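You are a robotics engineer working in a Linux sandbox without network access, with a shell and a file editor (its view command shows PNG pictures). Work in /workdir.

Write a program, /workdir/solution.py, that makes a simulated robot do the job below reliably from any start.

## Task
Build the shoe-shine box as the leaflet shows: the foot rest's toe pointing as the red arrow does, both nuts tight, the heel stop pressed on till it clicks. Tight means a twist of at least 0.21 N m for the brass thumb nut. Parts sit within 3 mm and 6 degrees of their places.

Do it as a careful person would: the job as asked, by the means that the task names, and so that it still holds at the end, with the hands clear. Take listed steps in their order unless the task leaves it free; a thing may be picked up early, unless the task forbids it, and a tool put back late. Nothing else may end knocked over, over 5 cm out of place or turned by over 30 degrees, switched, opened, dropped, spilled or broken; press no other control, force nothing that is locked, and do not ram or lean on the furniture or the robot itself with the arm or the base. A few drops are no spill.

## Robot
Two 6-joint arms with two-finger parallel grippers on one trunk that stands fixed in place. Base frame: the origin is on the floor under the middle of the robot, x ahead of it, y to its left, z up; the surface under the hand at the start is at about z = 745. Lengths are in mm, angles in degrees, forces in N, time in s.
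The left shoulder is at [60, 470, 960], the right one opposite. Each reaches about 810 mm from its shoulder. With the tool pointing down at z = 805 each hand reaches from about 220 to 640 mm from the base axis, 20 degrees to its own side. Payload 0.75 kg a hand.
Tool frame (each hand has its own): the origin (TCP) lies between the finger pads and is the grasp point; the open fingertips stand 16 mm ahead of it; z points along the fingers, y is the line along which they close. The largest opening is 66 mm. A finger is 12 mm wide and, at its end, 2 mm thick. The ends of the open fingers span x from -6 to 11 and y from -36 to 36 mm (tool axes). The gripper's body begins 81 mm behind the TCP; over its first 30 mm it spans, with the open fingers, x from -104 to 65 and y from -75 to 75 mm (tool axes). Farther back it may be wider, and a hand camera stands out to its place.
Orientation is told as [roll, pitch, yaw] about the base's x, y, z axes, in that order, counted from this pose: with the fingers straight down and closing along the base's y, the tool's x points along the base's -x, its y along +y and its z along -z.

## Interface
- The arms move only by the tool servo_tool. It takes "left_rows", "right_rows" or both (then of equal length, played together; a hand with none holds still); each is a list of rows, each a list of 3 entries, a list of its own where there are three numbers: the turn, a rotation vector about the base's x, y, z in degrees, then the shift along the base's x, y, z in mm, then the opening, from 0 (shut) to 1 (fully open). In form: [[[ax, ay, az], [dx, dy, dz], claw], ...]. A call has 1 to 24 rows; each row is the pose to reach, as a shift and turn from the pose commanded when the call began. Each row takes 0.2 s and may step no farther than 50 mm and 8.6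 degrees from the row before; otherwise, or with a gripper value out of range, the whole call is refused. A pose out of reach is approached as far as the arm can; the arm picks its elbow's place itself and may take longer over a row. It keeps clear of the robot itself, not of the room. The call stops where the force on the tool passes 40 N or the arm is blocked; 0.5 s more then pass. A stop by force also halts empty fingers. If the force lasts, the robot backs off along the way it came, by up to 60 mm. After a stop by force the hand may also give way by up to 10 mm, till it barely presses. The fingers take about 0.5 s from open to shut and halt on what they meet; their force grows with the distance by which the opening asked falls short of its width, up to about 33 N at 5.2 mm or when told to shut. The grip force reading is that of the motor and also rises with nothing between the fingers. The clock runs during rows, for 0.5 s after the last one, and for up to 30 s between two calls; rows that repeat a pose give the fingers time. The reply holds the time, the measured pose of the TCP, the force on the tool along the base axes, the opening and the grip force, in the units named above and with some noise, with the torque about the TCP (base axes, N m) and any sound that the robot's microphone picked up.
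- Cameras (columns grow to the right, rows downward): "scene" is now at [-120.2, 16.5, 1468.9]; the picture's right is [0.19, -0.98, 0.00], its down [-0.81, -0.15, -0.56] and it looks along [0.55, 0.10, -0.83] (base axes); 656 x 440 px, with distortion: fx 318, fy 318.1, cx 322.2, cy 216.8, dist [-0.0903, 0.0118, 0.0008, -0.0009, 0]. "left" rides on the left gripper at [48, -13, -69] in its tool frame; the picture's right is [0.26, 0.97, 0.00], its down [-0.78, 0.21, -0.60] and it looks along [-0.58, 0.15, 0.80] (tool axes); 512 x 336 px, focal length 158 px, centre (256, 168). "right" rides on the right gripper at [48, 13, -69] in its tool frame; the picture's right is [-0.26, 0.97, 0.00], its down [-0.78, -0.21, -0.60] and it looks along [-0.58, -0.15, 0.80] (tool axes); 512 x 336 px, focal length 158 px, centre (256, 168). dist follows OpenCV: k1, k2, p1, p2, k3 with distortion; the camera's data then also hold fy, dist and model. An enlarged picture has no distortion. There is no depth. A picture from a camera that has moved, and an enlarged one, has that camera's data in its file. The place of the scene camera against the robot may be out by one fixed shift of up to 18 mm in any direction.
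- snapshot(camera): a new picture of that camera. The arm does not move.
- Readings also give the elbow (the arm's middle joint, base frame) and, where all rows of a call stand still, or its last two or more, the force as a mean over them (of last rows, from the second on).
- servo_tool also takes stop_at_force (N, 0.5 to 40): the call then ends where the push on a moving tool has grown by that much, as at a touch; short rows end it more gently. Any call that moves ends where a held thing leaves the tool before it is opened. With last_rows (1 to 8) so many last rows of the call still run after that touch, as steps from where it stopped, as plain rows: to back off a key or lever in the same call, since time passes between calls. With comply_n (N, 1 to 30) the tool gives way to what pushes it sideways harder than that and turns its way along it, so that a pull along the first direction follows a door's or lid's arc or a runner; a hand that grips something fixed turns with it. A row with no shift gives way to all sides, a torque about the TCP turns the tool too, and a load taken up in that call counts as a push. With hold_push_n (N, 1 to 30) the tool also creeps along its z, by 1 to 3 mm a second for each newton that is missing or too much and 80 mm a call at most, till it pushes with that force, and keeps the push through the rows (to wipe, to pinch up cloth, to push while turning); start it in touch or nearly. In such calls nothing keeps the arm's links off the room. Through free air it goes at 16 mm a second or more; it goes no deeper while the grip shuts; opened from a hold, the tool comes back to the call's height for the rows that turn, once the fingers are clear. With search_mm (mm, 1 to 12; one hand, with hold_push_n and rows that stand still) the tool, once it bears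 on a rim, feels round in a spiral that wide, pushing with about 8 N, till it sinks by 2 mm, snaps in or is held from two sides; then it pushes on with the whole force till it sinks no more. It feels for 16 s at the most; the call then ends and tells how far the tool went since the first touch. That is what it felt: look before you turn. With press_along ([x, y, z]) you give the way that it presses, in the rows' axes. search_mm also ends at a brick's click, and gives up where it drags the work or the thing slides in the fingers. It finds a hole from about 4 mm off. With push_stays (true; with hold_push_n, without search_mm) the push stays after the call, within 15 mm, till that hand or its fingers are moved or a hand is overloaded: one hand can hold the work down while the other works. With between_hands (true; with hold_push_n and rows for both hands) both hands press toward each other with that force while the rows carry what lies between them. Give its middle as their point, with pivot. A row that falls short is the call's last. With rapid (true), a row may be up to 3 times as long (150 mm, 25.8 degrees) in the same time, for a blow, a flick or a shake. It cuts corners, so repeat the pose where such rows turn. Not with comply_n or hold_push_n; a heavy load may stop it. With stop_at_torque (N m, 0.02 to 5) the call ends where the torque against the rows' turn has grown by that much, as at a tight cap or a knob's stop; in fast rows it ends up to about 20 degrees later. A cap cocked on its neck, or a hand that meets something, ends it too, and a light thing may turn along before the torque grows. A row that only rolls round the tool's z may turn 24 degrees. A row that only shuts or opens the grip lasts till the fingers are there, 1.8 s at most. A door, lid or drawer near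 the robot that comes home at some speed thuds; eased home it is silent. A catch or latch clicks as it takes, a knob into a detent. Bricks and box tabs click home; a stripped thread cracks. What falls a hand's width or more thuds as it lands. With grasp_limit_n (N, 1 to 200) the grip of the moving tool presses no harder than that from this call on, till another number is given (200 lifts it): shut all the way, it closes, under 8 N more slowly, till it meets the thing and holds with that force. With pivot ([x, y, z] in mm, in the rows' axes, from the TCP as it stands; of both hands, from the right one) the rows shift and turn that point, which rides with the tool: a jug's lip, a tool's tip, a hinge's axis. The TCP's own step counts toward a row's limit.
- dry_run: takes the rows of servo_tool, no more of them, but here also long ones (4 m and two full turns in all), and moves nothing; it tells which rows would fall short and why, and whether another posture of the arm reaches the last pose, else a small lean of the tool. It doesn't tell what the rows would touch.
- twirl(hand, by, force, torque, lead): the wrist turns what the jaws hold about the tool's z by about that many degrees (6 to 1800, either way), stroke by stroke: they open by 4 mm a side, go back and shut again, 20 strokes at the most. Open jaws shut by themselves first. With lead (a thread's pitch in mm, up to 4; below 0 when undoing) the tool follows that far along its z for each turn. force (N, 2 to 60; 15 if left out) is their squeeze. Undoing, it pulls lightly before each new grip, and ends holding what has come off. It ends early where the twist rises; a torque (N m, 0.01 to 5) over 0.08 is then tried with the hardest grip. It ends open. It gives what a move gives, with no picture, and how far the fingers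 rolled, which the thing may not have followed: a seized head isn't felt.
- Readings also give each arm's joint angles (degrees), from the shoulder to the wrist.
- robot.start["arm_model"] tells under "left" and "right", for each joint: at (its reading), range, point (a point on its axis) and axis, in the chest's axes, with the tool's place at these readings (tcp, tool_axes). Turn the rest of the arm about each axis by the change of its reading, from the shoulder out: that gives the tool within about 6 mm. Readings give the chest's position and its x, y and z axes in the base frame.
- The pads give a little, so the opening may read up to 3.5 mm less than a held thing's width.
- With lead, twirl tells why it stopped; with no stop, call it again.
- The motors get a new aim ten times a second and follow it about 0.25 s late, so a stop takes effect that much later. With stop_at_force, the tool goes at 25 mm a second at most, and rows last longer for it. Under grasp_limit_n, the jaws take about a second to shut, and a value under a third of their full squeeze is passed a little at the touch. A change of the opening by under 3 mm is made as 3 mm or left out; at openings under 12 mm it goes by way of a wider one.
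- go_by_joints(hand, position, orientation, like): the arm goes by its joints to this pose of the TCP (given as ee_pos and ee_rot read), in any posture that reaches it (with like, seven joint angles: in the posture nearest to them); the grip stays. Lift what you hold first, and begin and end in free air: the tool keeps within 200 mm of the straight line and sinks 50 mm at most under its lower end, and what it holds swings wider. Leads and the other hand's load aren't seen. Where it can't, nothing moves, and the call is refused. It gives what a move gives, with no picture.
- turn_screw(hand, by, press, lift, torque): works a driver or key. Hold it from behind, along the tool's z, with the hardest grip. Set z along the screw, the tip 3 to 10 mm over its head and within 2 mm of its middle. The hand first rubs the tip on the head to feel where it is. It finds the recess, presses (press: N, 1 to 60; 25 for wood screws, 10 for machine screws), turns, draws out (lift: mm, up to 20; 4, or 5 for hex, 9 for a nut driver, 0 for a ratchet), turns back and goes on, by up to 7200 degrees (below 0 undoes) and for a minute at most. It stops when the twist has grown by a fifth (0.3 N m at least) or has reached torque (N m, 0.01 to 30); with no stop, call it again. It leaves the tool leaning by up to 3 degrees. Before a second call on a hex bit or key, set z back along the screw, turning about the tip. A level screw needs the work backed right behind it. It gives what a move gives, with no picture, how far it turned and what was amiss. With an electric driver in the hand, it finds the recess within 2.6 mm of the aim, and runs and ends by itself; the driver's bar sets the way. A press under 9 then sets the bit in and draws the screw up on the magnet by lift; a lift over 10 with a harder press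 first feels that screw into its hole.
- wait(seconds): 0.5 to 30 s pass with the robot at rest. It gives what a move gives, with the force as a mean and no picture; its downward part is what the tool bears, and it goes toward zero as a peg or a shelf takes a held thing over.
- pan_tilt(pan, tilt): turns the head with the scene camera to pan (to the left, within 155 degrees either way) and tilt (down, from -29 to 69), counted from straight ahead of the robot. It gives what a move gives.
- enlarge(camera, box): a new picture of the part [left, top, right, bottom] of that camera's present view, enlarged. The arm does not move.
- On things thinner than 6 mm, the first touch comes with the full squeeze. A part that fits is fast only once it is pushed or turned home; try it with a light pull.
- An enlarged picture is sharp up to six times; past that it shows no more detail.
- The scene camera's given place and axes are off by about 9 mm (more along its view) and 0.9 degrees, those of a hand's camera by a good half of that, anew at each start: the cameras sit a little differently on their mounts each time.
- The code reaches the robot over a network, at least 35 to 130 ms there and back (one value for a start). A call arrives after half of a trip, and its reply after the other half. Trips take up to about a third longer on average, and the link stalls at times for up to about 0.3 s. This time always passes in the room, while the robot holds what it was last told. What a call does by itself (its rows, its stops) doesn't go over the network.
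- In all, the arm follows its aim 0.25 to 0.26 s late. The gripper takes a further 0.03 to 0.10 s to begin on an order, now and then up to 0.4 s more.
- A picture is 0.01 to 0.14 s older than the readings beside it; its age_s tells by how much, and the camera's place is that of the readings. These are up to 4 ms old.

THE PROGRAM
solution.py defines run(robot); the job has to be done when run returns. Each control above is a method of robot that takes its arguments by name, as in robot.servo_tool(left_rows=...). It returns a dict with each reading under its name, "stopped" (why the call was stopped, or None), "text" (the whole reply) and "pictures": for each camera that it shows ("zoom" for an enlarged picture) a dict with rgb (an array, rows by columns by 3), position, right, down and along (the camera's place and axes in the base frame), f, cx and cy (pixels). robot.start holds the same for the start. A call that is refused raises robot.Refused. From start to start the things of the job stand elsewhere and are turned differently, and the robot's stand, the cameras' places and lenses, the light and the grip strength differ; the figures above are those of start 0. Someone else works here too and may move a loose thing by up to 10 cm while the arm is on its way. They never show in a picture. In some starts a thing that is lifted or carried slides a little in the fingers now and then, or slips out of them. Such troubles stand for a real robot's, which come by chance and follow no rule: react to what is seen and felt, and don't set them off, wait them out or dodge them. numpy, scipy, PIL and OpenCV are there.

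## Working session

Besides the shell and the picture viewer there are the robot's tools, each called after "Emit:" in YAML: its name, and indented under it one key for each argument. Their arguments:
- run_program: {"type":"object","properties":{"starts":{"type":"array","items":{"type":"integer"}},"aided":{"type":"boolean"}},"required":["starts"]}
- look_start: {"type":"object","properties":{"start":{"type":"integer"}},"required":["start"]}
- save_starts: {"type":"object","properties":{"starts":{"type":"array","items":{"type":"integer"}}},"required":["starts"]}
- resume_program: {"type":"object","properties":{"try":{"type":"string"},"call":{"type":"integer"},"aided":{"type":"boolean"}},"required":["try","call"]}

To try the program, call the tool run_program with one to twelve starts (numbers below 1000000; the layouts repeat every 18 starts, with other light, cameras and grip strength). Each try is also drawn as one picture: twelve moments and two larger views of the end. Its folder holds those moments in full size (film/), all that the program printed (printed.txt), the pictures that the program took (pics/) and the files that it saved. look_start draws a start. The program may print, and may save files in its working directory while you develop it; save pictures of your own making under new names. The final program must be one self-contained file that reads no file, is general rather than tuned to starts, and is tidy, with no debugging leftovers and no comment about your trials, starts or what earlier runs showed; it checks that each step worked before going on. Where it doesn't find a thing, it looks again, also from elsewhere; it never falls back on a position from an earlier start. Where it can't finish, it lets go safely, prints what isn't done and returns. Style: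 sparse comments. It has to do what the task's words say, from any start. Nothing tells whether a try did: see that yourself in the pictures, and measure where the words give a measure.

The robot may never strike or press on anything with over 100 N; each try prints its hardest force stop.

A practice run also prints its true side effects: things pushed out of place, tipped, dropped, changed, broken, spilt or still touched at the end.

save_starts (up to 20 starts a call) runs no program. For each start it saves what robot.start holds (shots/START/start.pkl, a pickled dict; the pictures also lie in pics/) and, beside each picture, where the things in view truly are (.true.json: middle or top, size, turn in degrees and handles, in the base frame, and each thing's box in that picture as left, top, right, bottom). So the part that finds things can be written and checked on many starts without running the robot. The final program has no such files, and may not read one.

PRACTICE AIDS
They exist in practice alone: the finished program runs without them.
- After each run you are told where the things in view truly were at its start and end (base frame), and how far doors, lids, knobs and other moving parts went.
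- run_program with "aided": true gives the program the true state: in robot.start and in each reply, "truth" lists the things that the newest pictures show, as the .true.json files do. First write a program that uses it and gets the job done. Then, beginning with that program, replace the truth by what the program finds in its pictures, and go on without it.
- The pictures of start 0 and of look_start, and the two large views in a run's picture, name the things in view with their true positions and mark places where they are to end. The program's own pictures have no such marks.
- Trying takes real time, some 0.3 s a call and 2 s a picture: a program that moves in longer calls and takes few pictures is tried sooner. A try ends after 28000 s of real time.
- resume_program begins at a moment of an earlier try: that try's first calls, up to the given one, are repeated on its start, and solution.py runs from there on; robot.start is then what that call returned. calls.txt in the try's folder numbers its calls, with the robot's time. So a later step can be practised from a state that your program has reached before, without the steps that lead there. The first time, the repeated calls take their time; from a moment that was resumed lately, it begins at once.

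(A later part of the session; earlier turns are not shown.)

View /workdir/v/a.png

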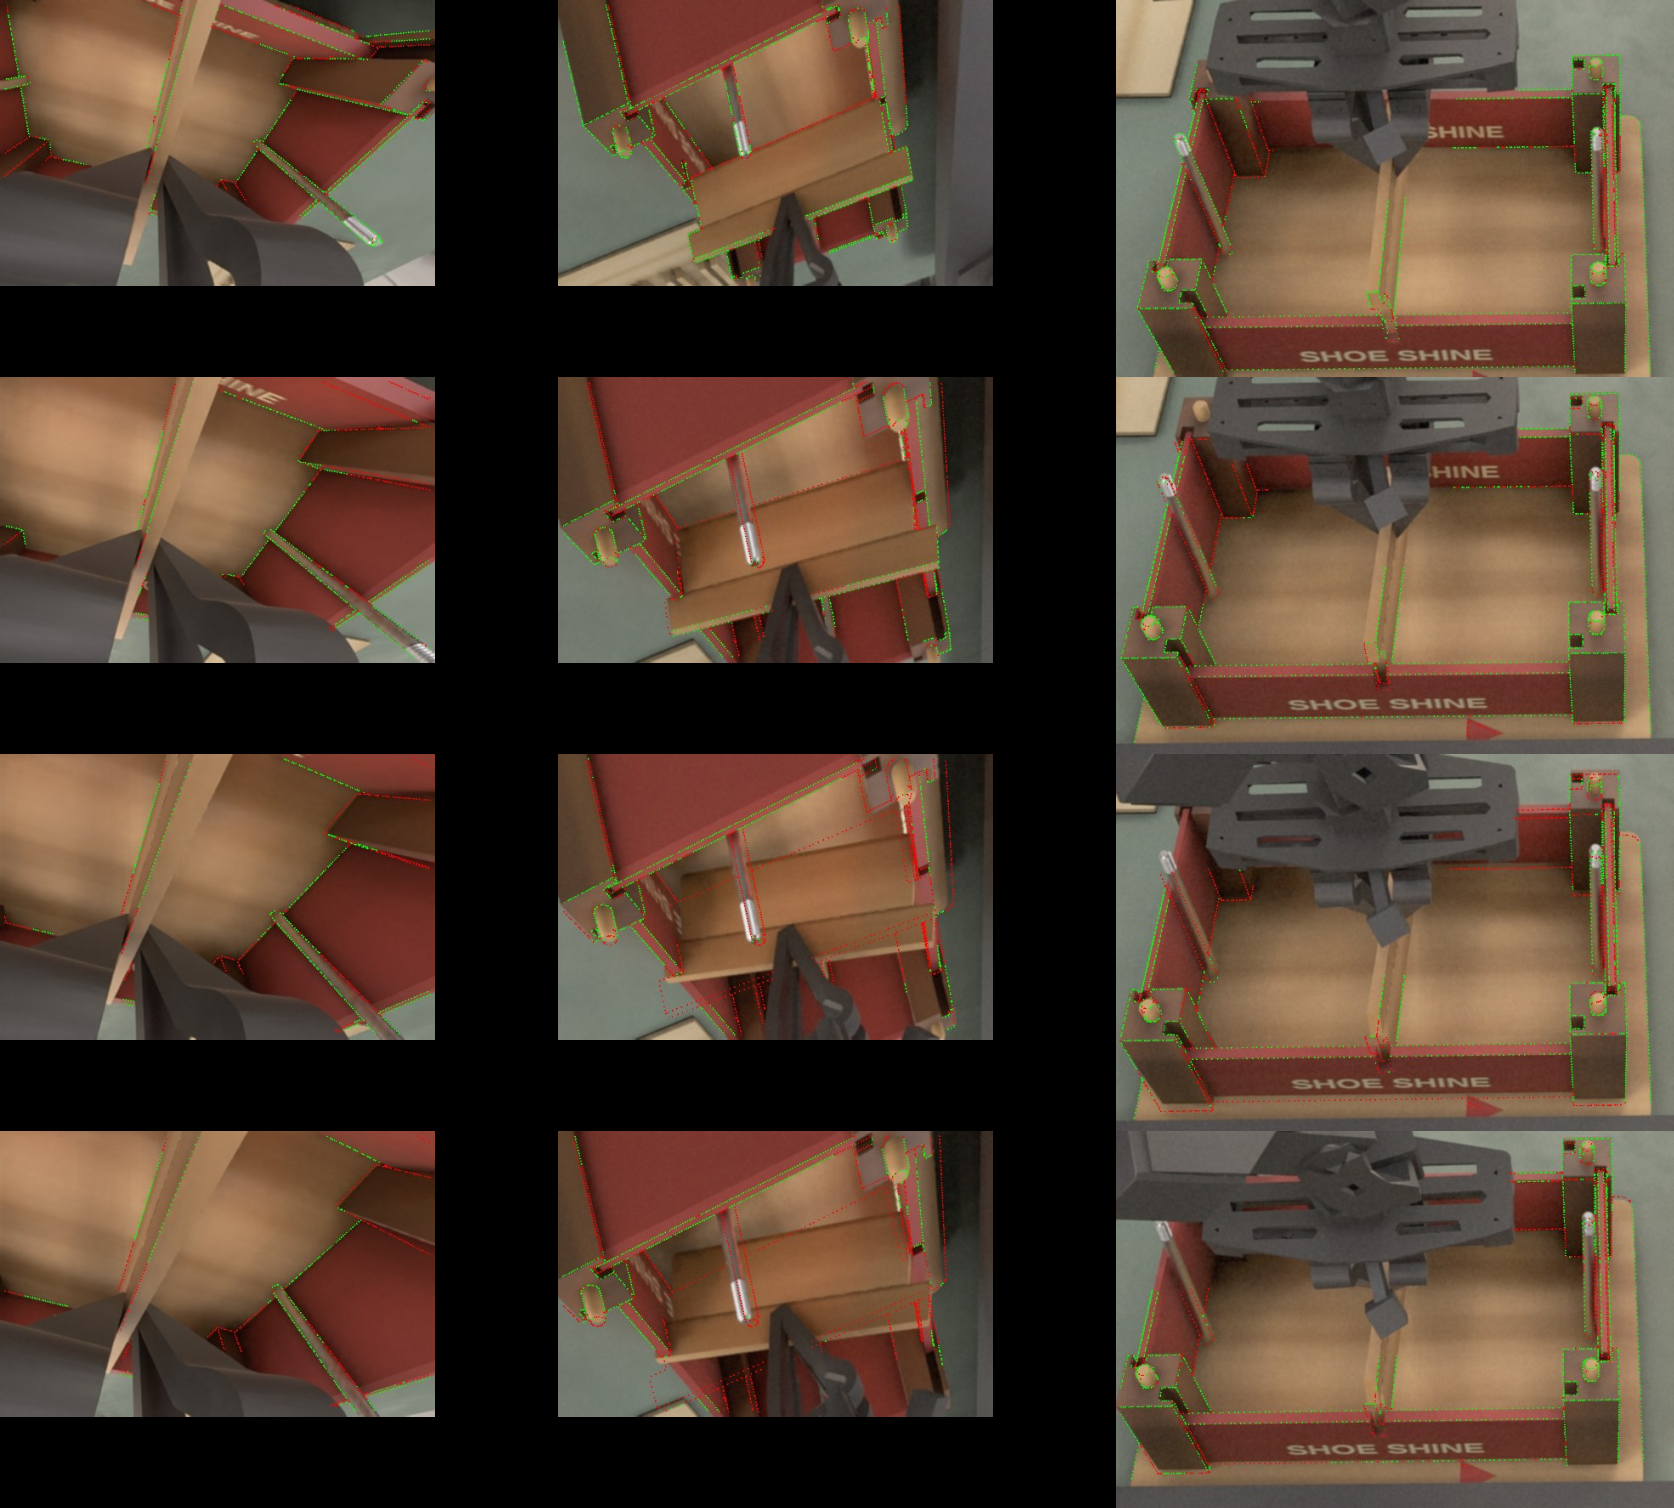

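```bash
cd /workdir; awk '$1>=478 && $1<=640' runs/030_start1010/log.txt | grep -vE "fit#.*\| T\[[^]]*\]$" | sed -E 's/ (side|end |post|divi):[0-9.]+\/[0-9]+//g' | cut -c1-200 | head -170
```

```text
 481    fit#295 floo:0.45/208 rail:0.34/849 | T[2.1 2.6 -0.8 0.2 1.5 -0.3] rail[0.4 -0.1 0.4 -0.3 -2.0 0.0] floo[-0.7 -0.0 -0.0 0.0 -0.0 -0.2]
 481      off [0.2 1.6 3.5 0.2 -0.7 0.7]
 485    fit#298 floo:0.49/191 rail:0.33/827 | T[2.0 2.6 0.3 -0.6 0.9 0.8] rail[0.4 0.1 0.3 0.4 -2.1 -0.0] floo[-1.0 -0.5 -0.0 0.0 -0.0 0.0]
 485      off [-0.1 -1.3 -4.0 -0.4 -3.3 -0.9]
 485   thread_in R (112.0 0.0 105.0 y180.0 t0.0) . t853 c206
 489    fit#301 floo:0.43/223 rail:0.32/551 | T[2.7 1.6 -3.9 1.2 0.6 -0.2] rail[-0.8 0.0 -0.5 -0.1 3.9 -0.0] floo[0.3 -1.2 -0.0 0.0 -0.0 0.1]
 489      off [-2.0 -0.6 -0.6 -0.5 5.6 0.8]
 493    fit#304 floo:0.49/210 rail:0.45/588 | T[0.8 2.1 5.2 -1.1 0.8 0.1] rail[-0.3 -0.0 -0.3 -0.1 0.7 0.0] floo[-0.9 -0.2 0.0 0.0 -0.0 -0.4]
 493      off [-1.3 -5.0 -14.4 0.1 -1.5 -0.0]
 493   thread_in R (112.0 0.0 105.0 y180.0 t0.0) . t870 c212
 493   seat R (112.0 0.0 105.0 y180.0 t0.0) t870 c212
 494      mv miss [ 3.03 -3.26  7.52] [ 0.22 -0.67 -0.23] F [-4.9 -9.  19. ] w 27.5
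 497    fit#307 floo:0.36/250 rail:0.45/604 | T[1.7 4.7 -5.5 0.4 0.6 0.7] rail[0.3 -0.0 1.0 -0.5 -0.2 0.2] floo[0.2 0.7 -0.0 0.0 -0.0 0.1]
 497  PRINT Setback: the box is not where it was
 497  recover t875 c214
 499   resurvey t880 c214
 499    park L t880 c214
 501    park R t887 c214
 508    fit#308 floo:0.21/229 | floo[5.8 4.0 2.3 0.4 -0.5 0.9]
 508    fit#309 rack:0.68/267 | rack[-0.7 -2.3 0.1 0.0 -0.0 -0.1]
 508    fit#310 brid:0.52/259 | brid[-4.5 6.5 0.0 -0.0 0.0 11.7]
 508    fit#311 foot:0.89/251 | foot[-0.0 0.0 0.1 0.0 0.0 0.0]
 508    fit#312 rail:0.96/179 | rail[-0.1 -0.0 0.0 -0.0 0.0 0.0]
 508    fit#313 pill:0.86/93 | pill[-0.0 0.1 -0.0 -0.0 0.0 0.4]
 508    fit#314 pill:0.82/110 | pill[0.6 0.6 -0.0 -0.0 -0.0 -3.7]
 508    fit#315 nut:0.78/101 | nut[-0.1 0.0 0.0 -0.0 -0.0 1.4]
 508    fit#316 nut:0.64/108 | nut[0.0 -0.1 0.0 -0.0 -0.0 -0.5]
 508    fit#317 heel:0.84/61 | heel[-0.0 -0.1 0.0 -0.0 0.0 -0.1]
 508    search t892 c216
 508  CK
 508  go_on_with R t892 c216
 508   insert R rail (112.0 0.0 105.0 y180.0 t0.0) t892 c216
 513    fit#318 rail:0.79/219 | rail[-0.1 -0.1 -0.1 -0.7 0.2 0.4]
 516    fit#321 floo:0.52/198 rail:0.73/639 | T[1.3 0.2 7.6 -2.0 0.3 0.4] rail[-0.0 -0.0 -0.1 -0.1 0.2 0.0] floo[-2.7 -0.4 0.0 0.0 -0.0 -0.2]
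 516      off [-0.9 0.6 0.7 -0.5 -1.7 0.5]
 516    thread_in R (112.0 0.0 105.0 y180.0 t0.0) . t909 c219
 520     fit#324 floo:0.56/183 rail:0.70/624 | T[2.8 2.9 4.4 -0.9 0.2 0.5] rail[0.1 0.0 0.1 0.1 -0.2 -0.0] floo[-1.2 0.0 0.0 0.0 -0.0 -0.2]
 520       off [1.0 0.5 -1.4 -0.2 0.7 -0.1]
 524     fit#327 floo:0.53/178 rail:0.70/620 | T[2.8 3.4 4.5 -0.9 0.2 0.8] rail[0.0 0.0 0.1 0.0 -0.1 -0.0] floo[-0.8 0.2 0.0 0.0 -0.0 -0.1]
 524       off [0.6 0.2 -4.6 -0.0 -0.4 -0.2]
 524    thread_in R (112.0 0.0 105.0 y180.0 t0.0) . t926 c225
 528     fit#330 floo:0.55/203 rail:0.72/632 | T[2.5 3.6 6.4 -1.6 1.0 1.2] rail[0.0 -0.0 -0.0 -0.1 -0.1 -0.0] floo[-0.4 -0.7 0.0 0.0 -0.0 0.1]
 528       off [1.2 -0.9 0.2 0.2 -1.3 -0.5]
 532     fit#333 floo:0.54/194 rail:0.71/623 | T[4.1 4.6 4.2 -0.9 0.6 1.1] rail[-0.0 0.1 0.0 -0.1 -0.0 0.0] floo[-0.7 0.0 0.0 0.0 -0.0 0.2]
 532       off [0.5 1.2 -2.8 -0.7 0.2 -0.2]
 532    thread_in R (112.0 0.0 105.0 y180.0 t0.0) . t943 c230
 536     fit#336 floo:0.47/222 rail:0.33/578 | T[1.7 2.0 -0.1 0.2 1.5 -0.0] rail[0.1 -0.1 0.2 0.3 -0.2 -0.1] floo[0.9 -0.2 -0.0 0.0 -0.0 -0.2]
 536       off [-0.8 -3.0 0.7 0.8 0.6 1.2]
 540     fit#339 floo:0.59/194 rail:0.66/579 | T[3.3 5.3 5.3 -1.6 0.9 0.4] rail[-0.2 0.1 -0.3 0.7 0.3 -0.0] floo[-0.7 -0.8 0.0 0.0 -0.0 0.1]
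 540       off [1.1 -0.2 -10.3 -0.1 -1.4 -0.5]
 540    seat R (112.0 0.0 105.0 y180.0 t0.0) t960 c236
 541       mv miss [0.59 1.01 4.12] [ 0.33 -0.23 -0.07] F [-4.7 -5.4 11.5] w 27.2
 544     fit#342 floo:0.57/232 rail:0.57/598 | T[4.1 5.6 2.6 -0.9 -0.3 0.7] rail[0.2 0.0 -0.0 -0.5 -0.2 0.3] floo[-0.3 -1.2 0.0 0.0 -0.0 0.2]
 544       off [0.9 -0.9 3.7 -1.9 0.1 -0.4]
 548     fit#345 floo:0.46/258 rail:0.31/740 | T[1.8 1.3 -3.3 -1.3 0.9 0.7] rail[0.2 -0.2 0.4 -1.0 -1.1 -0.5] floo[-1.1 -2.2 0.0 0.0 -0.0 0.3]
 548       off [-4.2 -4.2 10.0 -0.3 -1.9 -0.6]
 548    let_go R floor(300.5 -98.8 747.3 y-90.9 t1.0) t972 c242
 551    verify R rail(301.8 -213.5 863.9 y88.6 t1.5) rail (112.0 0.0 105.0 y180.0 t0.0) t979 c242
 554     fit#348 floo:0.49/298 rail:0.43/751 | T[0.3 2.7 0.2 -0.3 0.4 0.6] rail[2.5 -0.5 -1.0 -0.2 3.7 0.8] floo[-0.4 -0.1 0.0 0.0 -0.0 -0.1]
 554       PLACED rail [-1.5 -4.8 9.0 -0.6 1.8 0.3] 0.43
 554     fit#349 rail:0.43/752 | rail[0.0 -0.0 0.0 0.0 0.0 -0.0]
 554     fit#350 rail:0.35/711 | rail[-0.3 -0.5 0.0 0.4 -0.1 -0.2]
 554      NOT ACCEPTED
 554  CK
 554  approach R rail(302.1 -210.6 862.9 y89.3 t2.9) g(0.0 -4.0 20.5 y0.0 t0.0) t979 c247
 555   inspect R rail(302.1 -210.6 862.9 y89.3 t2.9) t985 c247
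 556    fit#351 floo:0.57/31 rail:0.63/262 | T[-0.2 0.4 -0.3 -1.3 0.6 0.0] floo[1.6 -0.7 -0.0 0.0 -0.1 0.7] rail[3.0 0.6 0.1 0.7 1.3 -0.4]
 556    -> False
 556   -> False
 556  CK
 556  approach R rail(314.1 -212.5 862.9 y89.8 t4.1) g(0.0 -4.0 20.5 y0.0 t0.0) t985 c249
 557   inspect R rail(314.1 -212.5 862.9 y89.8 t4.1) t988 c249
 558    fit#352 floo:0.60/34 rail:0.64/334 | T[-0.3 0.0 1.4 -0.4 0.3 0.0] floo[-0.3 -1.1 0.2 0.0 -0.0 0.1] rail[0.2 -1.4 -1.1 0.2 -0.0 -0.1]
 558    -> True
 558   -> True
 558  pick R rail(314.4 -213.6 862.0 y89.9 t4.3) g(0.0 -4.0 20.5 y0.0 t0.0) t988 c249
 560     mv miss [0.53 0.23 0.77] [ 0.25 -0.32 -0.02] F [ 0.5 -0.2  2.1] w 40.3
 564   fit#353 rail:0.68/206 | rail[-0.3 1.0 -2.5 2.0 0.1 -0.4]
 564  insert R rail (112.0 0.0 105.0 y180.0 t0.0) t997 c250
 566   fit#354 rail:0.70/212 | rail[-0.1 -0.1 -0.1 0.0 0.2 0.0]
 569   fit#357 floo:0.55/207 rail:0.49/638 | T[-0.0 0.1 5.3 -1.1 -0.1 0.4] rail[0.2 -0.2 0.0 -0.4 -0.8 0.1] floo[-2.5 -0.2 0.1 -0.0 -0.0 -0.2]
 569     off [-1.7 -1.8 3.6 -0.5 -1.8 -0.1]
 569   thread_in R (112.0 0.0 105.0 y180.0 t0.0) . t998 c252
 573    fit#360 floo:0.52/188 rail:0.56/716 | T[-1.0 1.8 7.0 -1.3 0.2 0.3] rail[0.3 -0.0 1.5 -1.8 -0.6 0.3] floo[-1.2 -0.8 0.0 -0.0 -0.0 -0.2]
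 573      off [2.7 -3.6 0.2 -2.0 -1.5 0.7]
 577    fit#363 floo:0.52/194 rail:0.54/709 | T[-0.6 2.8 6.7 -1.2 0.6 0.3] rail[0.0 -0.0 0.2 -0.0 0.0 0.0] floo[-0.6 -0.9 0.0 0.0 -0.0 -0.1]
 577      off [0.5 -0.1 0.0 -0.2 -0.3 0.1]
 581    fit#366 floo:0.50/195 rail:0.54/710 | T[-0.2 3.3 6.6 -1.0 0.7 0.5] rail[-0.0 -0.1 0.1 0.0 -0.0 -0.0] floo[-0.1 -1.1 0.0 0.0 -0.0 -0.0]
 581      off [-0.4 -1.3 0.0 -0.3 -0.2 -0.0]
 585    fit#369 floo:0.53/196 rail:0.54/715 | T[1.0 3.3 6.6 -1.1 0.6 0.5] rail[-0.0 0.1 -0.0 -0.0 -0.0 0.0] floo[-0.2 -0.4 0.0 0.0 -0.0 -0.0]
 585      off [-0.3 1.9 0.0 -0.6 -0.7 0.2]
 589    fit#372 floo:0.54/198 rail:0.44/717 | T[2.0 4.0 4.4 -0.3 0.8 0.7] rail[0.2 0.6 0.5 0.2 -0.1 0.0] floo[-0.1 -0.4 0.0 0.0 -0.0 0.1]
 589      off [0.0 -0.1 2.5 -0.3 0.1 -0.3]
 593    fit#375 floo:0.53/194 rail:0.56/719 | T[2.0 3.2 6.3 -1.0 0.7 0.5] rail[-0.2 -0.5 -0.5 -0.1 0.1 -0.0] floo[-0.2 -0.3 0.0 0.0 -0.0 0.0]
 593      off [0.4 -1.2 -0.0 -0.8 -1.2 0.5]
 597    fit#378 floo:0.54/197 rail:0.53/718 | T[2.3 3.3 6.3 -1.0 0.8 0.7] rail[0.0 0.0 0.1 -0.1 0.1 0.0] floo[-0.1 -0.2 0.0 0.0 -0.0 0.1]
 597      off [-0.2 2.2 0.0 -0.4 -0.3 -0.1]
 601    fit#381 floo:0.54/196 rail:0.53/720 | T[3.7 3.9 3.9 -0.2 0.5 0.9] rail[0.1 1.0 0.5 0.5 -0.1 -0.1] floo[-0.2 0.7 -0.0 0.0 -0.0 0.1]
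 601      off [0.2 1.9 3.2 -0.4 0.1 -0.1]
 605    fit#384 floo:0.55/190 rail:0.56/716 | T[3.5 3.2 2.9 -0.1 0.9 0.8] rail[-0.1 -0.4 -0.3 0.1 0.0 -0.1] floo[1.3 0.0 -0.0 0.0 -0.0 0.1]
 605      off [2.4 -2.1 3.7 -0.2 -0.5 0.1]
 609    fit#387 floo:0.56/203 rail:0.58/713 | T[1.1 2.6 2.0 0.2 0.2 1.1] rail[0.1 3.6 -0.4 0.9 -0.1 -0.1] floo[0.3 -0.8 0.0 0.0 -0.0 0.1]
 609      off [-0.7 0.2 3.7 -0.6 -0.8 -0.3]
 613    fit#390 floo:0.57/196 rail:0.61/661 | T[2.7 2.8 6.0 -0.8 1.0 0.5] rail[-0.2 2.5 0.2 -0.6 0.8 0.1] floo[-1.6 -0.5 0.1 0.0 -0.0 0.5]
 613      off [0.1 2.0 -0.1 -0.6 -1.0 0.3]
 617    fit#393 floo:0.54/198 rail:0.59/714 | T[-0.1 3.1 3.1 0.1 0.8 0.9] rail[0.3 0.6 0.7 0.7 -0.7 -0.1] floo[0.5 -0.6 -0.0 0.0 -0.0 -0.1]
 617      off [0.5 -3.2 3.4 -0.1 -0.2 -0.1]
 621    fit#396 floo:0.55/209 rail:0.57/708 | T[1.0 2.8 3.0 0.3 0.7 1.0] rail[-0.1 0.2 0.3 0.7 0.2 0.0] floo[0.1 -0.0 0.0 0.0 -0.0 -0.0]
 621      off [-2.3 -1.1 3.7 -0.2 -0.4 0.2]
 625    fit#399 floo:0.57/191 rail:0.73/661 | T[5.1 2.6 5.2 -0.8 0.9 0.5] rail[-0.3 -0.4 -0.7 -0.4 0.7 0.0] floo[-0.1 -0.3 0.0 0.0 -0.0 0.5]
 625      off [2.0 4.3 0.1 -1.0 -1.0 0.3]
 625  PRINT Setback: the rail doesn't go in
 625  recover t1115 c288
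 626   resurvey t1118 c288
 626    park L t1118 c288
 628    park R t1126 c288
 635    fit#400 floo:0.28/295 | floo[2.6 7.2 1.3 0.0 -0.5 0.7]
 635    fit#401 rack:0.67/267 | rack[-0.7 -2.2 0.1 0.0 -0.0 -0.0]
 635    fit#402 brid:0.48/247 | brid[-5.5 4.6 -0.0 0.0 -0.0 -1.9]
 635    fit#403 foot:0.87/251 | foot[-0.1 0.0 0.1 0.0 0.0 -0.0]
 635    fit#404 rail:0.96/179 | rail[-0.1 -0.0 0.0 -0.0 0.0 0.0]
 635    fit#405 pill:0.86/93 | pill[-0.0 0.1 -0.0 -0.0 0.0 0.4]
 635    fit#406 pill:0.81/112 | pill[0.6 0.6 -0.0 -0.0 -0.0 -3.6]
 635    fit#407 nut:0.79/101 | nut[-0.0 -0.0 0.0 -0.0 -0.0 0.3]
 635    fit#408 nut:0.65/110 | nut[0.0 0.0 0.0 -0.0 -0.0 0.2]
 635    fit#409 heel:0.84/61 | heel[0.0 -0.1 0.0 -0.0 0.0 -0.2]
 635    search t1131 c289
 635  CK
 635  go_on_with R t1131 c289
 635   insert R rail (112.0 0.0 105.0 y180.0 t0.0) t1131 c289
 640    fit#410 rail:0.80/213 | rail[-0.0 0.2 0.3 0.2 0.2 -0.0]
```

```bash
cd /workdir; awk '$1>=400 && $1<=481' runs/030_start1010/log.txt | sed -E 's/ (side|end |post|divi):[0-9.]+\/[0-9]+//g' | cut -c1-200 | head -120; awk '$1<=62' runs/030_start1010/log.txt | cut -c1-160 | head -80
```

```text
 402   fit#253 floo:0.52/147 | T[1.2 -1.1 -0.1 0.1 -0.0 0.2]
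 402   fit#254 floo:0.62/194 | T[3.0 -2.7 -0.2 -0.2 -0.2 0.0]
 402   fit#255 floo:0.56/519 | T[-0.5 0.6 0.9 -0.0 -0.2 -0.1] divi[0.5 -0.0 -0.3 -0.1 -0.2 0.1] floo[0.1 -0.2 0.0 0.0 -0.0 -0.0]
 402     off [0.5 -0.7 6.1 0.0 -0.2 -0.1]
 402   thread_in L (0.0 0.0 21.0 y-90.0 t0.0) . t695 c163
 406    fit#256 floo:0.49/139 | T[1.2 -1.2 0.5 0.0 0.0 0.2]
 406    fit#257 floo:0.61/192 | T[2.8 -2.9 -0.1 -0.2 -0.1 0.1]
 406    fit#258 floo:0.58/470 | T[-0.4 0.7 1.1 -0.2 -0.1 -0.2] divi[0.5 0.1 0.3 0.1 -0.2 -0.0] floo[0.1 -0.4 0.0 0.0 -0.0 -0.0]
 406      off [-1.1 0.6 -2.5 0.1 0.0 -0.2]
 406   seat L (0.0 0.0 21.0 y-90.0 t0.0) t705 c167
 407      mv miss [ 1.06 -1.09  2.21] [-0.18 -0.14 -0.2 ] F [0.8 0.5 6.4] w 4.8
 410    fit#259 floo:0.44/138 | T[1.4 -0.5 0.8 0.0 -0.0 0.2]
 410    fit#260 floo:0.61/341 | T[2.1 -2.5 -0.5 -0.2 -0.1 0.1]
 410    fit#261 floo:0.57/602 | T[-0.2 0.9 1.1 -0.3 -0.2 -0.2] divi[0.3 -0.5 0.1 -0.5 -0.4 -0.0] floo[0.2 -0.1 0.0 0.0 -0.0 -0.0]
 410      off [-0.8 0.1 -0.6 -0.4 -0.2 -0.3]
 410   let_go L floor(311.9 90.6 745.0 y-98.1 t0.1) t711 c171
 413   verify L divider(312.8 90.3 765.5 y171.5 t0.3) divider (0.0 0.0 21.0 y-90.0 t0.0) t718 c171
 416    fit#262 floo:0.48/203 | T[1.5 -0.4 0.7 0.1 -0.0 0.3]
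 416    fit#263 floo:0.62/176 | T[2.7 -3.5 -0.3 -0.3 -0.1 0.1]
 416    fit#264 floo:0.50/538 | T[-0.0 0.8 1.1 0.1 0.2 0.1] divi[-0.0 0.4 0.1 0.1 0.0 -0.0] floo[-0.0 -0.1 0.0 0.0 -0.0 -0.0]
 416      PLACED divider [-1.1 0.7 -0.5 -0.2 -0.1 -0.4] 0.40
 416    fit#265 | divi[-0.0 -0.0 -0.0 -0.0 0.0 -0.0]
 416    fit#266 | divi[-0.4 0.5 -0.4 -0.3 -0.2 -0.2]
 416  CK
 416  bring_floor R t718 c175
 416   approach R bridge(483.0 -182.8 744.9 y179.7 t0.0) g(-4.0 -0.0 20.5 y0.0 t0.0) t718 c178
 417    inspect R bridge(483.0 -182.8 744.9 y179.7 t0.0) t731 c178
 418     fit#267 brid:0.63/281 | T[-0.0 -0.0 0.1 -0.0 0.1 0.0] brid[0.1 -0.0 0.0 0.0 0.0 0.0]
 418     -> False
 418    -> False
 418  CK
 418  bring_floor R t731 c179
 418   approach R bridge(510.0 -182.8 745.0 y179.8 t0.0) g(-4.0 -0.0 20.5 y0.0 t0.0) t731 c183
 419    inspect R bridge(510.0 -182.8 745.0 y179.8 t0.0) t737 c183
 420     fit#268 brid:0.59/282 | T[0.0 0.0 -0.1 0.0 0.0 -0.0] brid[-0.0 0.1 -0.0 -0.0 0.0 -0.0]
 420     -> False
 420    -> False
 420  CK
 420  bring_floor R t737 c183
 420   approach R pillar(324.9 -262.5 745.0 y3.0 t0.0) g(2.8 2.8 40.0 y0.0 t0.0) t737 c188
 421    inspect R pillar(324.9 -262.5 745.0 y3.0 t0.0) t745 c188
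 422     fit#269 pill:0.78/242 | T[-0.0 0.0 0.3 0.1 0.0 -0.0] pill[0.0 -0.1 0.0 0.0 0.0 -0.2]
 422     -> True
 422    -> True
 422   pick R pillar(324.2 -262.5 745.4 y3.5 t0.0) g(2.8 2.8 40.0 y0.0 t0.0) t745 c189
 424      mv miss [-1.09 -0.39  0.27] [0.01 0.08 0.16] F [-1.6 -0.8  1.5] w 40.6
 428    fit#270 pill:0.67/237 | pill[-0.0 -0.2 -0.4 -0.1 -0.1 0.0]
 428   put R (325.0 -400.0 745.0 y-45.0 t0.0) t752 c189
 430    fit#271 pill:0.70/236 | pill[0.0 0.0 -0.1 -0.1 -0.0 0.0]
 431      mv miss [-1.16  1.07 -0.11] [-0.1   0.14  0.27] F [0.2 0.9 1.6] w 26.2
 432      mv miss [-1.28  0.22  3.19] [ 0.2   0.08 -0.19] F [-5.7 -1.1 20.5] w 26.6
 432    let_go R t759 c189
 435  CK
 435  bring_floor R t763 c189
 435   resurvey t763 c190
 435    park L t763 c190
 437    park R t771 c190
 444    fit#272 floo:0.63/330 | floo[-0.9 1.0 -0.6 0.3 -0.1 0.0]
 444    fit#273 rack:0.68/258 | rack[-0.9 -0.9 0.3 0.0 -0.0 -0.4]
 444    fit#274 brid:0.29/297 | brid[-6.7 0.3 0.0 0.0 0.0 -0.2]
 444    fit#275 foot:0.89/251 | foot[-0.0 0.0 0.1 0.0 0.0 0.0]
 444    fit#276 rail:0.96/179 | rail[-0.1 -0.0 0.0 -0.0 0.0 0.0]
 444    fit#277 rail:0.82/166 | rail[0.0 -0.1 0.0 -0.0 -0.0 0.0]
 444    fit#278 pill:0.87/94 | pill[-0.1 0.1 -0.0 -0.0 0.0 0.1]
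 444    fit#279 pill:0.84/110 | pill[0.6 0.6 -0.0 -0.0 -0.0 -3.7]
 444    fit#280 nut:0.80/101 | nut[-0.0 -0.0 0.0 -0.0 -0.0 0.2]
 444    fit#281 nut:0.73/110 | nut[0.1 -0.1 0.0 -0.0 -0.0 0.3]
 444    fit#282 heel:0.93/61 | heel[-0.0 -0.1 0.0 -0.0 0.0 -0.1]
 444    search t775 c192
 444  CK
 444  bring_floor R t775 c192
 444   carry . . t775 c193
 446    fit#283 floo:0.43/185 | T[-0.2 -0.1 1.4 -0.0 0.1 0.0] floo[-0.3 -0.1 0.0 0.0 0.0 0.1]
 448      mv miss [ 0.85 -0.45  0.37] [-0.   -0.13  0.23] F [0.6 0.2 1.2] w 25.9
 451    fit#284 floo:0.44/203 | T[0.4 -0.2 1.9 0.1 0.2 -0.0] floo[-0.7 0.2 0.0 0.0 -0.0 0.0]
 453      mv miss [0.45 0.25 0.08] [-0.13 -0.15  0.02] F [0.1 0.1 2.1] w 26.2
 460    fit#285 floo:0.63/226 | T[-0.6 -0.5 1.5 -0.9 3.0 -0.0] floo[-7.0 1.5 0.0 0.0 -0.0 -1.2]
 461    fit#286 floo:0.51/299 | T[-0.0 -0.6 11.4 -2.9 -0.3 -0.0] floo[-0.3 -0.6 0.0 0.0 -0.0 -0.1]
 461  CK
 461  approach R rail(663.2 -456.0 745.0 y69.6 t0.0) g(0.0 -2.7 20.9 y-90.0 t6.0) t811 c197
 462   inspect R rail(663.2 -456.0 745.0 y69.6 t0.0) t818 c198
 463    fit#287 rail:0.91/244 | T[-0.0 -0.0 0.5 -0.0 0.0 0.0] rail[0.0 0.3 0.1 -0.0 0.0 -0.0]
 463    -> True
 463   -> True
 463  pick R rail(661.2 -456.5 746.0 y69.6 t0.1) g(0.0 -2.7 20.9 y-90.0 t6.0) t818 c198
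 465     mv miss [-0.61  2.26  0.04] [-0.09 -0.02  0.17] F [ 0.8 -1.2  1.2] w 40.6
 466     mv miss [-0.42  1.93 -0.06] [-0.13  0.47  0.2 ] F [-7.8 -0.2  1.6] w 40.6
 470   fit#288 rail:0.88/218 | rail[-0.1 -1.3 -0.2 -0.2 0.2 -0.2]
 470  insert R rail (112.0 0.0 105.0 y180.0 t0.0) t827 c198
 474   fit#289 rail:0.78/216 | rail[-0.1 0.1 -0.0 0.1 0.1 -0.0]
 477   fit#290 floo:0.56/142 | T[4.9 1.2 0.7 0.2 0.5 -0.9]
 477   fit#291 floo:0.28/71 | T[16.2 -10.8 5.7 -1.1 -1.3 1.4]
 477   fit#292 floo:0.52/187 rail:0.72/640 | T[2.2 2.8 7.2 -1.4 1.0 0.4] rail[-0.0 -0.0 -0.0 -0.1 0.1 -0.0] floo[-0.6 -0.0 0.0 0.0 -0.0 -0.3]
 477     off [4.3 2.7 3.8 0.8 -1.4 0.2]
 477   thread_in R (112.0 0.0 105.0 y180.0 t0.0) . t836 c201
 481    fit#293 floo:0.64/123 | T[6.4 0.9 -0.0 0.2 0.4 -0.7]
 481    fit#294 floo:0.30/57 | T[12.6 -12.4 5.5 -1.2 -1.1 1.6]
 481    fit#295 floo:0.45/208 rail:0.34/849 | T[2.1 2.6 -0.8 0.2 1.5 -0.3] rail[0.4 -0.1 0.4 -0.3 -2.0 0.0] floo[-0.7 -0.0 -0.0 0.0 -0.0 -0.2]
 481      off [0.2 1.6 3.5 0.2 -0.7 0.7]
   0  reset L t0 c1
   1  reset R t1 c1
   2  calibrate_mounts t2 c1
  12   fit#1 x:0.91/231 x:0.84/251 x:0.86/261 | T[6.4 0.3 -2.0 0.3 -0.2 0.3]
  12   fit#2 x:0.92/230 x:0.83/252 x:0.86/261 | T[0.0 -0.0 0.0 0.0 -0.0 0.0]
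  12   fit#3 x:0.86/258 x:0.85/274 x:0.83/277 | T[-0.3 -5.0 3.4 0.1 0.3 -0.0]
  12   fit#4 x:0.86/258 x:0.86/269 x:0.83/275 | T[-0.0 0.0 -0.0 -0.0 0.0 0.0]
  12  first_survey t10 c2
  21   fit#5 floo:0.87/341 | T[4.3 -7.7 40.6 -0.5 0.0 0.3] floo[1.5 7.5 0.0 -0.0 0.0 -2.9]
  21   fit#6 leaf:0.73/236 | leaf[-4.6 -3.2 0.2 0.0 0.0 -0.0]
  21   fit#7 floo:0.87/343 leaf:0.77/234 rack:0.43/221 divi:0.81/208 side:0.76/278 side:0.69/231 end :0.56/150 end :0.55/147 | T[-0.6 0.3 2.3 0.0 0.0 -0.0] floo
  21  calibrate_joints t15 c21
  51   fit#8 floo:0.78/329 | T[-17.6 11.7 5.9 0.3 -0.1 2.7]
  51   fit#9 floo:0.78/297 | T[9.0 16.7 10.5 -0.2 0.5 2.3]
  51   fit#10 floo:0.86/253 | T[10.6 12.3 14.3 0.1 -0.1 2.9]
  51   fit#11 floo:0.81/248 | T[-15.4 11.1 10.0 -0.2 0.0 2.4]
  51   fit#12 floo:0.86/318 | T[-14.8 -11.5 12.3 -0.0 -0.1 2.4]
  51   fit#13 floo:0.86/231 | T[-8.8 -20.2 1.8 0.8 0.4 2.6]
  51   fit#14 floo:0.73/345 | T[-11.7 -18.8 2.0 -2.4 0.1 -0.6]
  51   fit#15 floo:0.84/292 | T[-24.3 2.8 9.2 0.7 0.4 1.2]
  51   fit#16 floo:0.85/241 | T[-13.4 19.6 -9.1 -1.1 2.6 -0.7]
  51   fit#17 floo:0.87/234 | T[-10.5 -24.4 6.7 -0.2 0.2 1.4]
  51   fit#18 floo:0.84/295 | T[20.3 -15.4 5.8 0.1 -0.8 1.0]
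  51   fit#19 floo:0.80/260 | T[15.4 -0.2 18.7 -1.1 -1.7 -0.4]
  51   fit#20 floo:0.77/327 | T[-0.6 0.2 0.3 0.0 0.1 0.1]
  51   fit#21 floo:0.78/297 | T[0.3 0.7 -0.3 0.1 0.1 -0.1]
  51   fit#22 floo:0.87/251 | T[0.3 0.1 0.1 -0.1 0.1 0.1]
  51   fit#23 floo:0.81/248 | T[-0.2 0.4 -0.1 -0.0 0.2 -0.0]
  51   fit#24 floo:0.86/319 | T[-0.5 0.4 0.4 -0.1 0.1 0.0]
  51   fit#25 floo:0.87/230 | T[0.1 -1.2 -0.1 -0.1 0.2 -0.1]
  51   fit#26 floo:0.74/346 | T[-0.8 -0.2 -0.1 -0.0 0.2 -0.0]
  51   fit#27 floo:0.84/294 | T[-0.5 -0.2 -0.2 0.1 0.2 0.0]
  51   fit#28 floo:0.86/239 | T[0.3 1.1 0.0 0.0 0.2 0.1]
  51   fit#29 floo:0.86/235 | T[-0.5 -1.3 -0.5 -0.1 0.3 0.1]
  51   fit#30 floo:0.86/295 | T[0.5 -0.4 0.3 -0.1 0.1 0.0]
  51   fit#31 floo:0.81/263 | T[0.2 -0.3 0.2 -0.0 0.1 -0.1]
  51   fit#32 floo:0.78/329 | T[-0.1 -0.1 0.4 -0.0 0.0 0.0]
  51   fit#33 floo:0.78/296 | T[0.1 0.4 -0.4 0.0 0.1 -0.1]
  51   fit#34 floo:0.87/252 | T[0.1 -0.2 -0.1 -0.1 0.0 0.1]
  51   fit#35 floo:0.82/248 | T[-0.2 -0.1 -0.4 -0.1 0.1 0.0]
  51   fit#36 floo:0.87/318 | T[-0.1 0.2 -0.0 -0.1 0.1 0.0]
  51   fit#37 floo:0.86/231 | T[0.1 -0.4 -0.1 -0.0 0.1 -0.1]
  51   fit#38 floo:0.74/346 | T[-0.2 0.0 0.0 0.0 0.2 0.0]
  51   fit#39 floo:0.84/294 | T[0.2 0.1 -0.4 0.1 0.1 0.0]
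  51   fit#40 floo:0.86/238 | T[-0.3 0.1 -0.1 -0.1 0.2 0.0]
  51   fit#41 floo:0.87/236 | T[-0.4 -0.7 -0.5 -0.0 0.2 0.0]
  51   fit#42 floo:0.84/294 | T[0.4 -0.0 0.0 0.0 0.2 0.0]
  51   fit#43 floo:0.81/261 | T[-0.3 0.2 0.1 0.0 0.1 -0.1]
  51  resurvey t105 c28
  51   park L t105 c28
  51   park R t105 c28
  57   fit#44 floo:0.87/342 | floo[0.0 0.2 -0.3 0.0 -0.0 -0.0]
  57   fit#45 rack:0.43/221 divi:0.79/207 side:0.74/254 side:0.68/235 end :0.56/149 end :0.54/147 | rack[-0.3 -0.1 0.3 -0.0 0.0 -0.0]
  57   fit#46 brid:0.64/319 | brid[-0.1 0.0 -0.1 0.0 0.0 0.0]
  57   fit#47 foot:0.88/252 | foot[-0.0 0.1 0.1 0.0 0.0 -0.0]
  57   fit#48 rail:0.96/179 | rail[-0.1 -0.0 0.0 -0.0 0.0 0.0]
  57   fit#49 rail:0.82/166 | rail[0.0 -0.1 0.0 -0.0 -0.0 0.0]
  57   fit#50 post:0.68/199 | post[0.0 -0.1 0.0 -0.0 -0.0 0.0]
  57   fit#51 post:0.61/214 | post[0.2 -0.0 -0.1 -0.0 0.0 -0.0]
  57   fit#52 post:0.41/200 | post[0.1 0.3 0.0 -0.1 -0.0 1.3]
  57   fit#53 post:0.35/152 | post[0.2 0.2 -0.1 -0.0 0.0 -0.6]
  57   fit#54 pill:0.87/94 | pill[-0.0 0.1 -0.0 -0.0 0.0 0.2]
  57   fit#55 pill:0.76/103 | pill[0.0 -0.1 -0.0 -0.0 0.0 4.3]
  57   fit#56 nut:0.78/101 | nut[-0.1 0.0 0.0 -0.0 -0.0 1.3]
  57   fit#57 nut:0.70/110 | nut[-0.0 -0.1 0.0 -0.0 -0.0 -0.9]
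  57   fit#58 heel:0.92/61 | heel[-0.0 -0.0 0.0 -0.0 0.0 -0.2]
  57   search t105 c30
  57  CK
  57  bring_floor L t105 c30
  57   carry . . t105 c31
  60    fit#59 floo:0.88/332 | T[0.1 -0.1 0.3 -0.0 -0.0 0.0] floo[-0.2 0.1 0.0 -0.0 0.0 -0.0]
  62      mv miss [0.7  0.38 1.27] [ 0.05 -0.05  0.18] F [ 0.2 -0.5 -2. ] w 25.9
```

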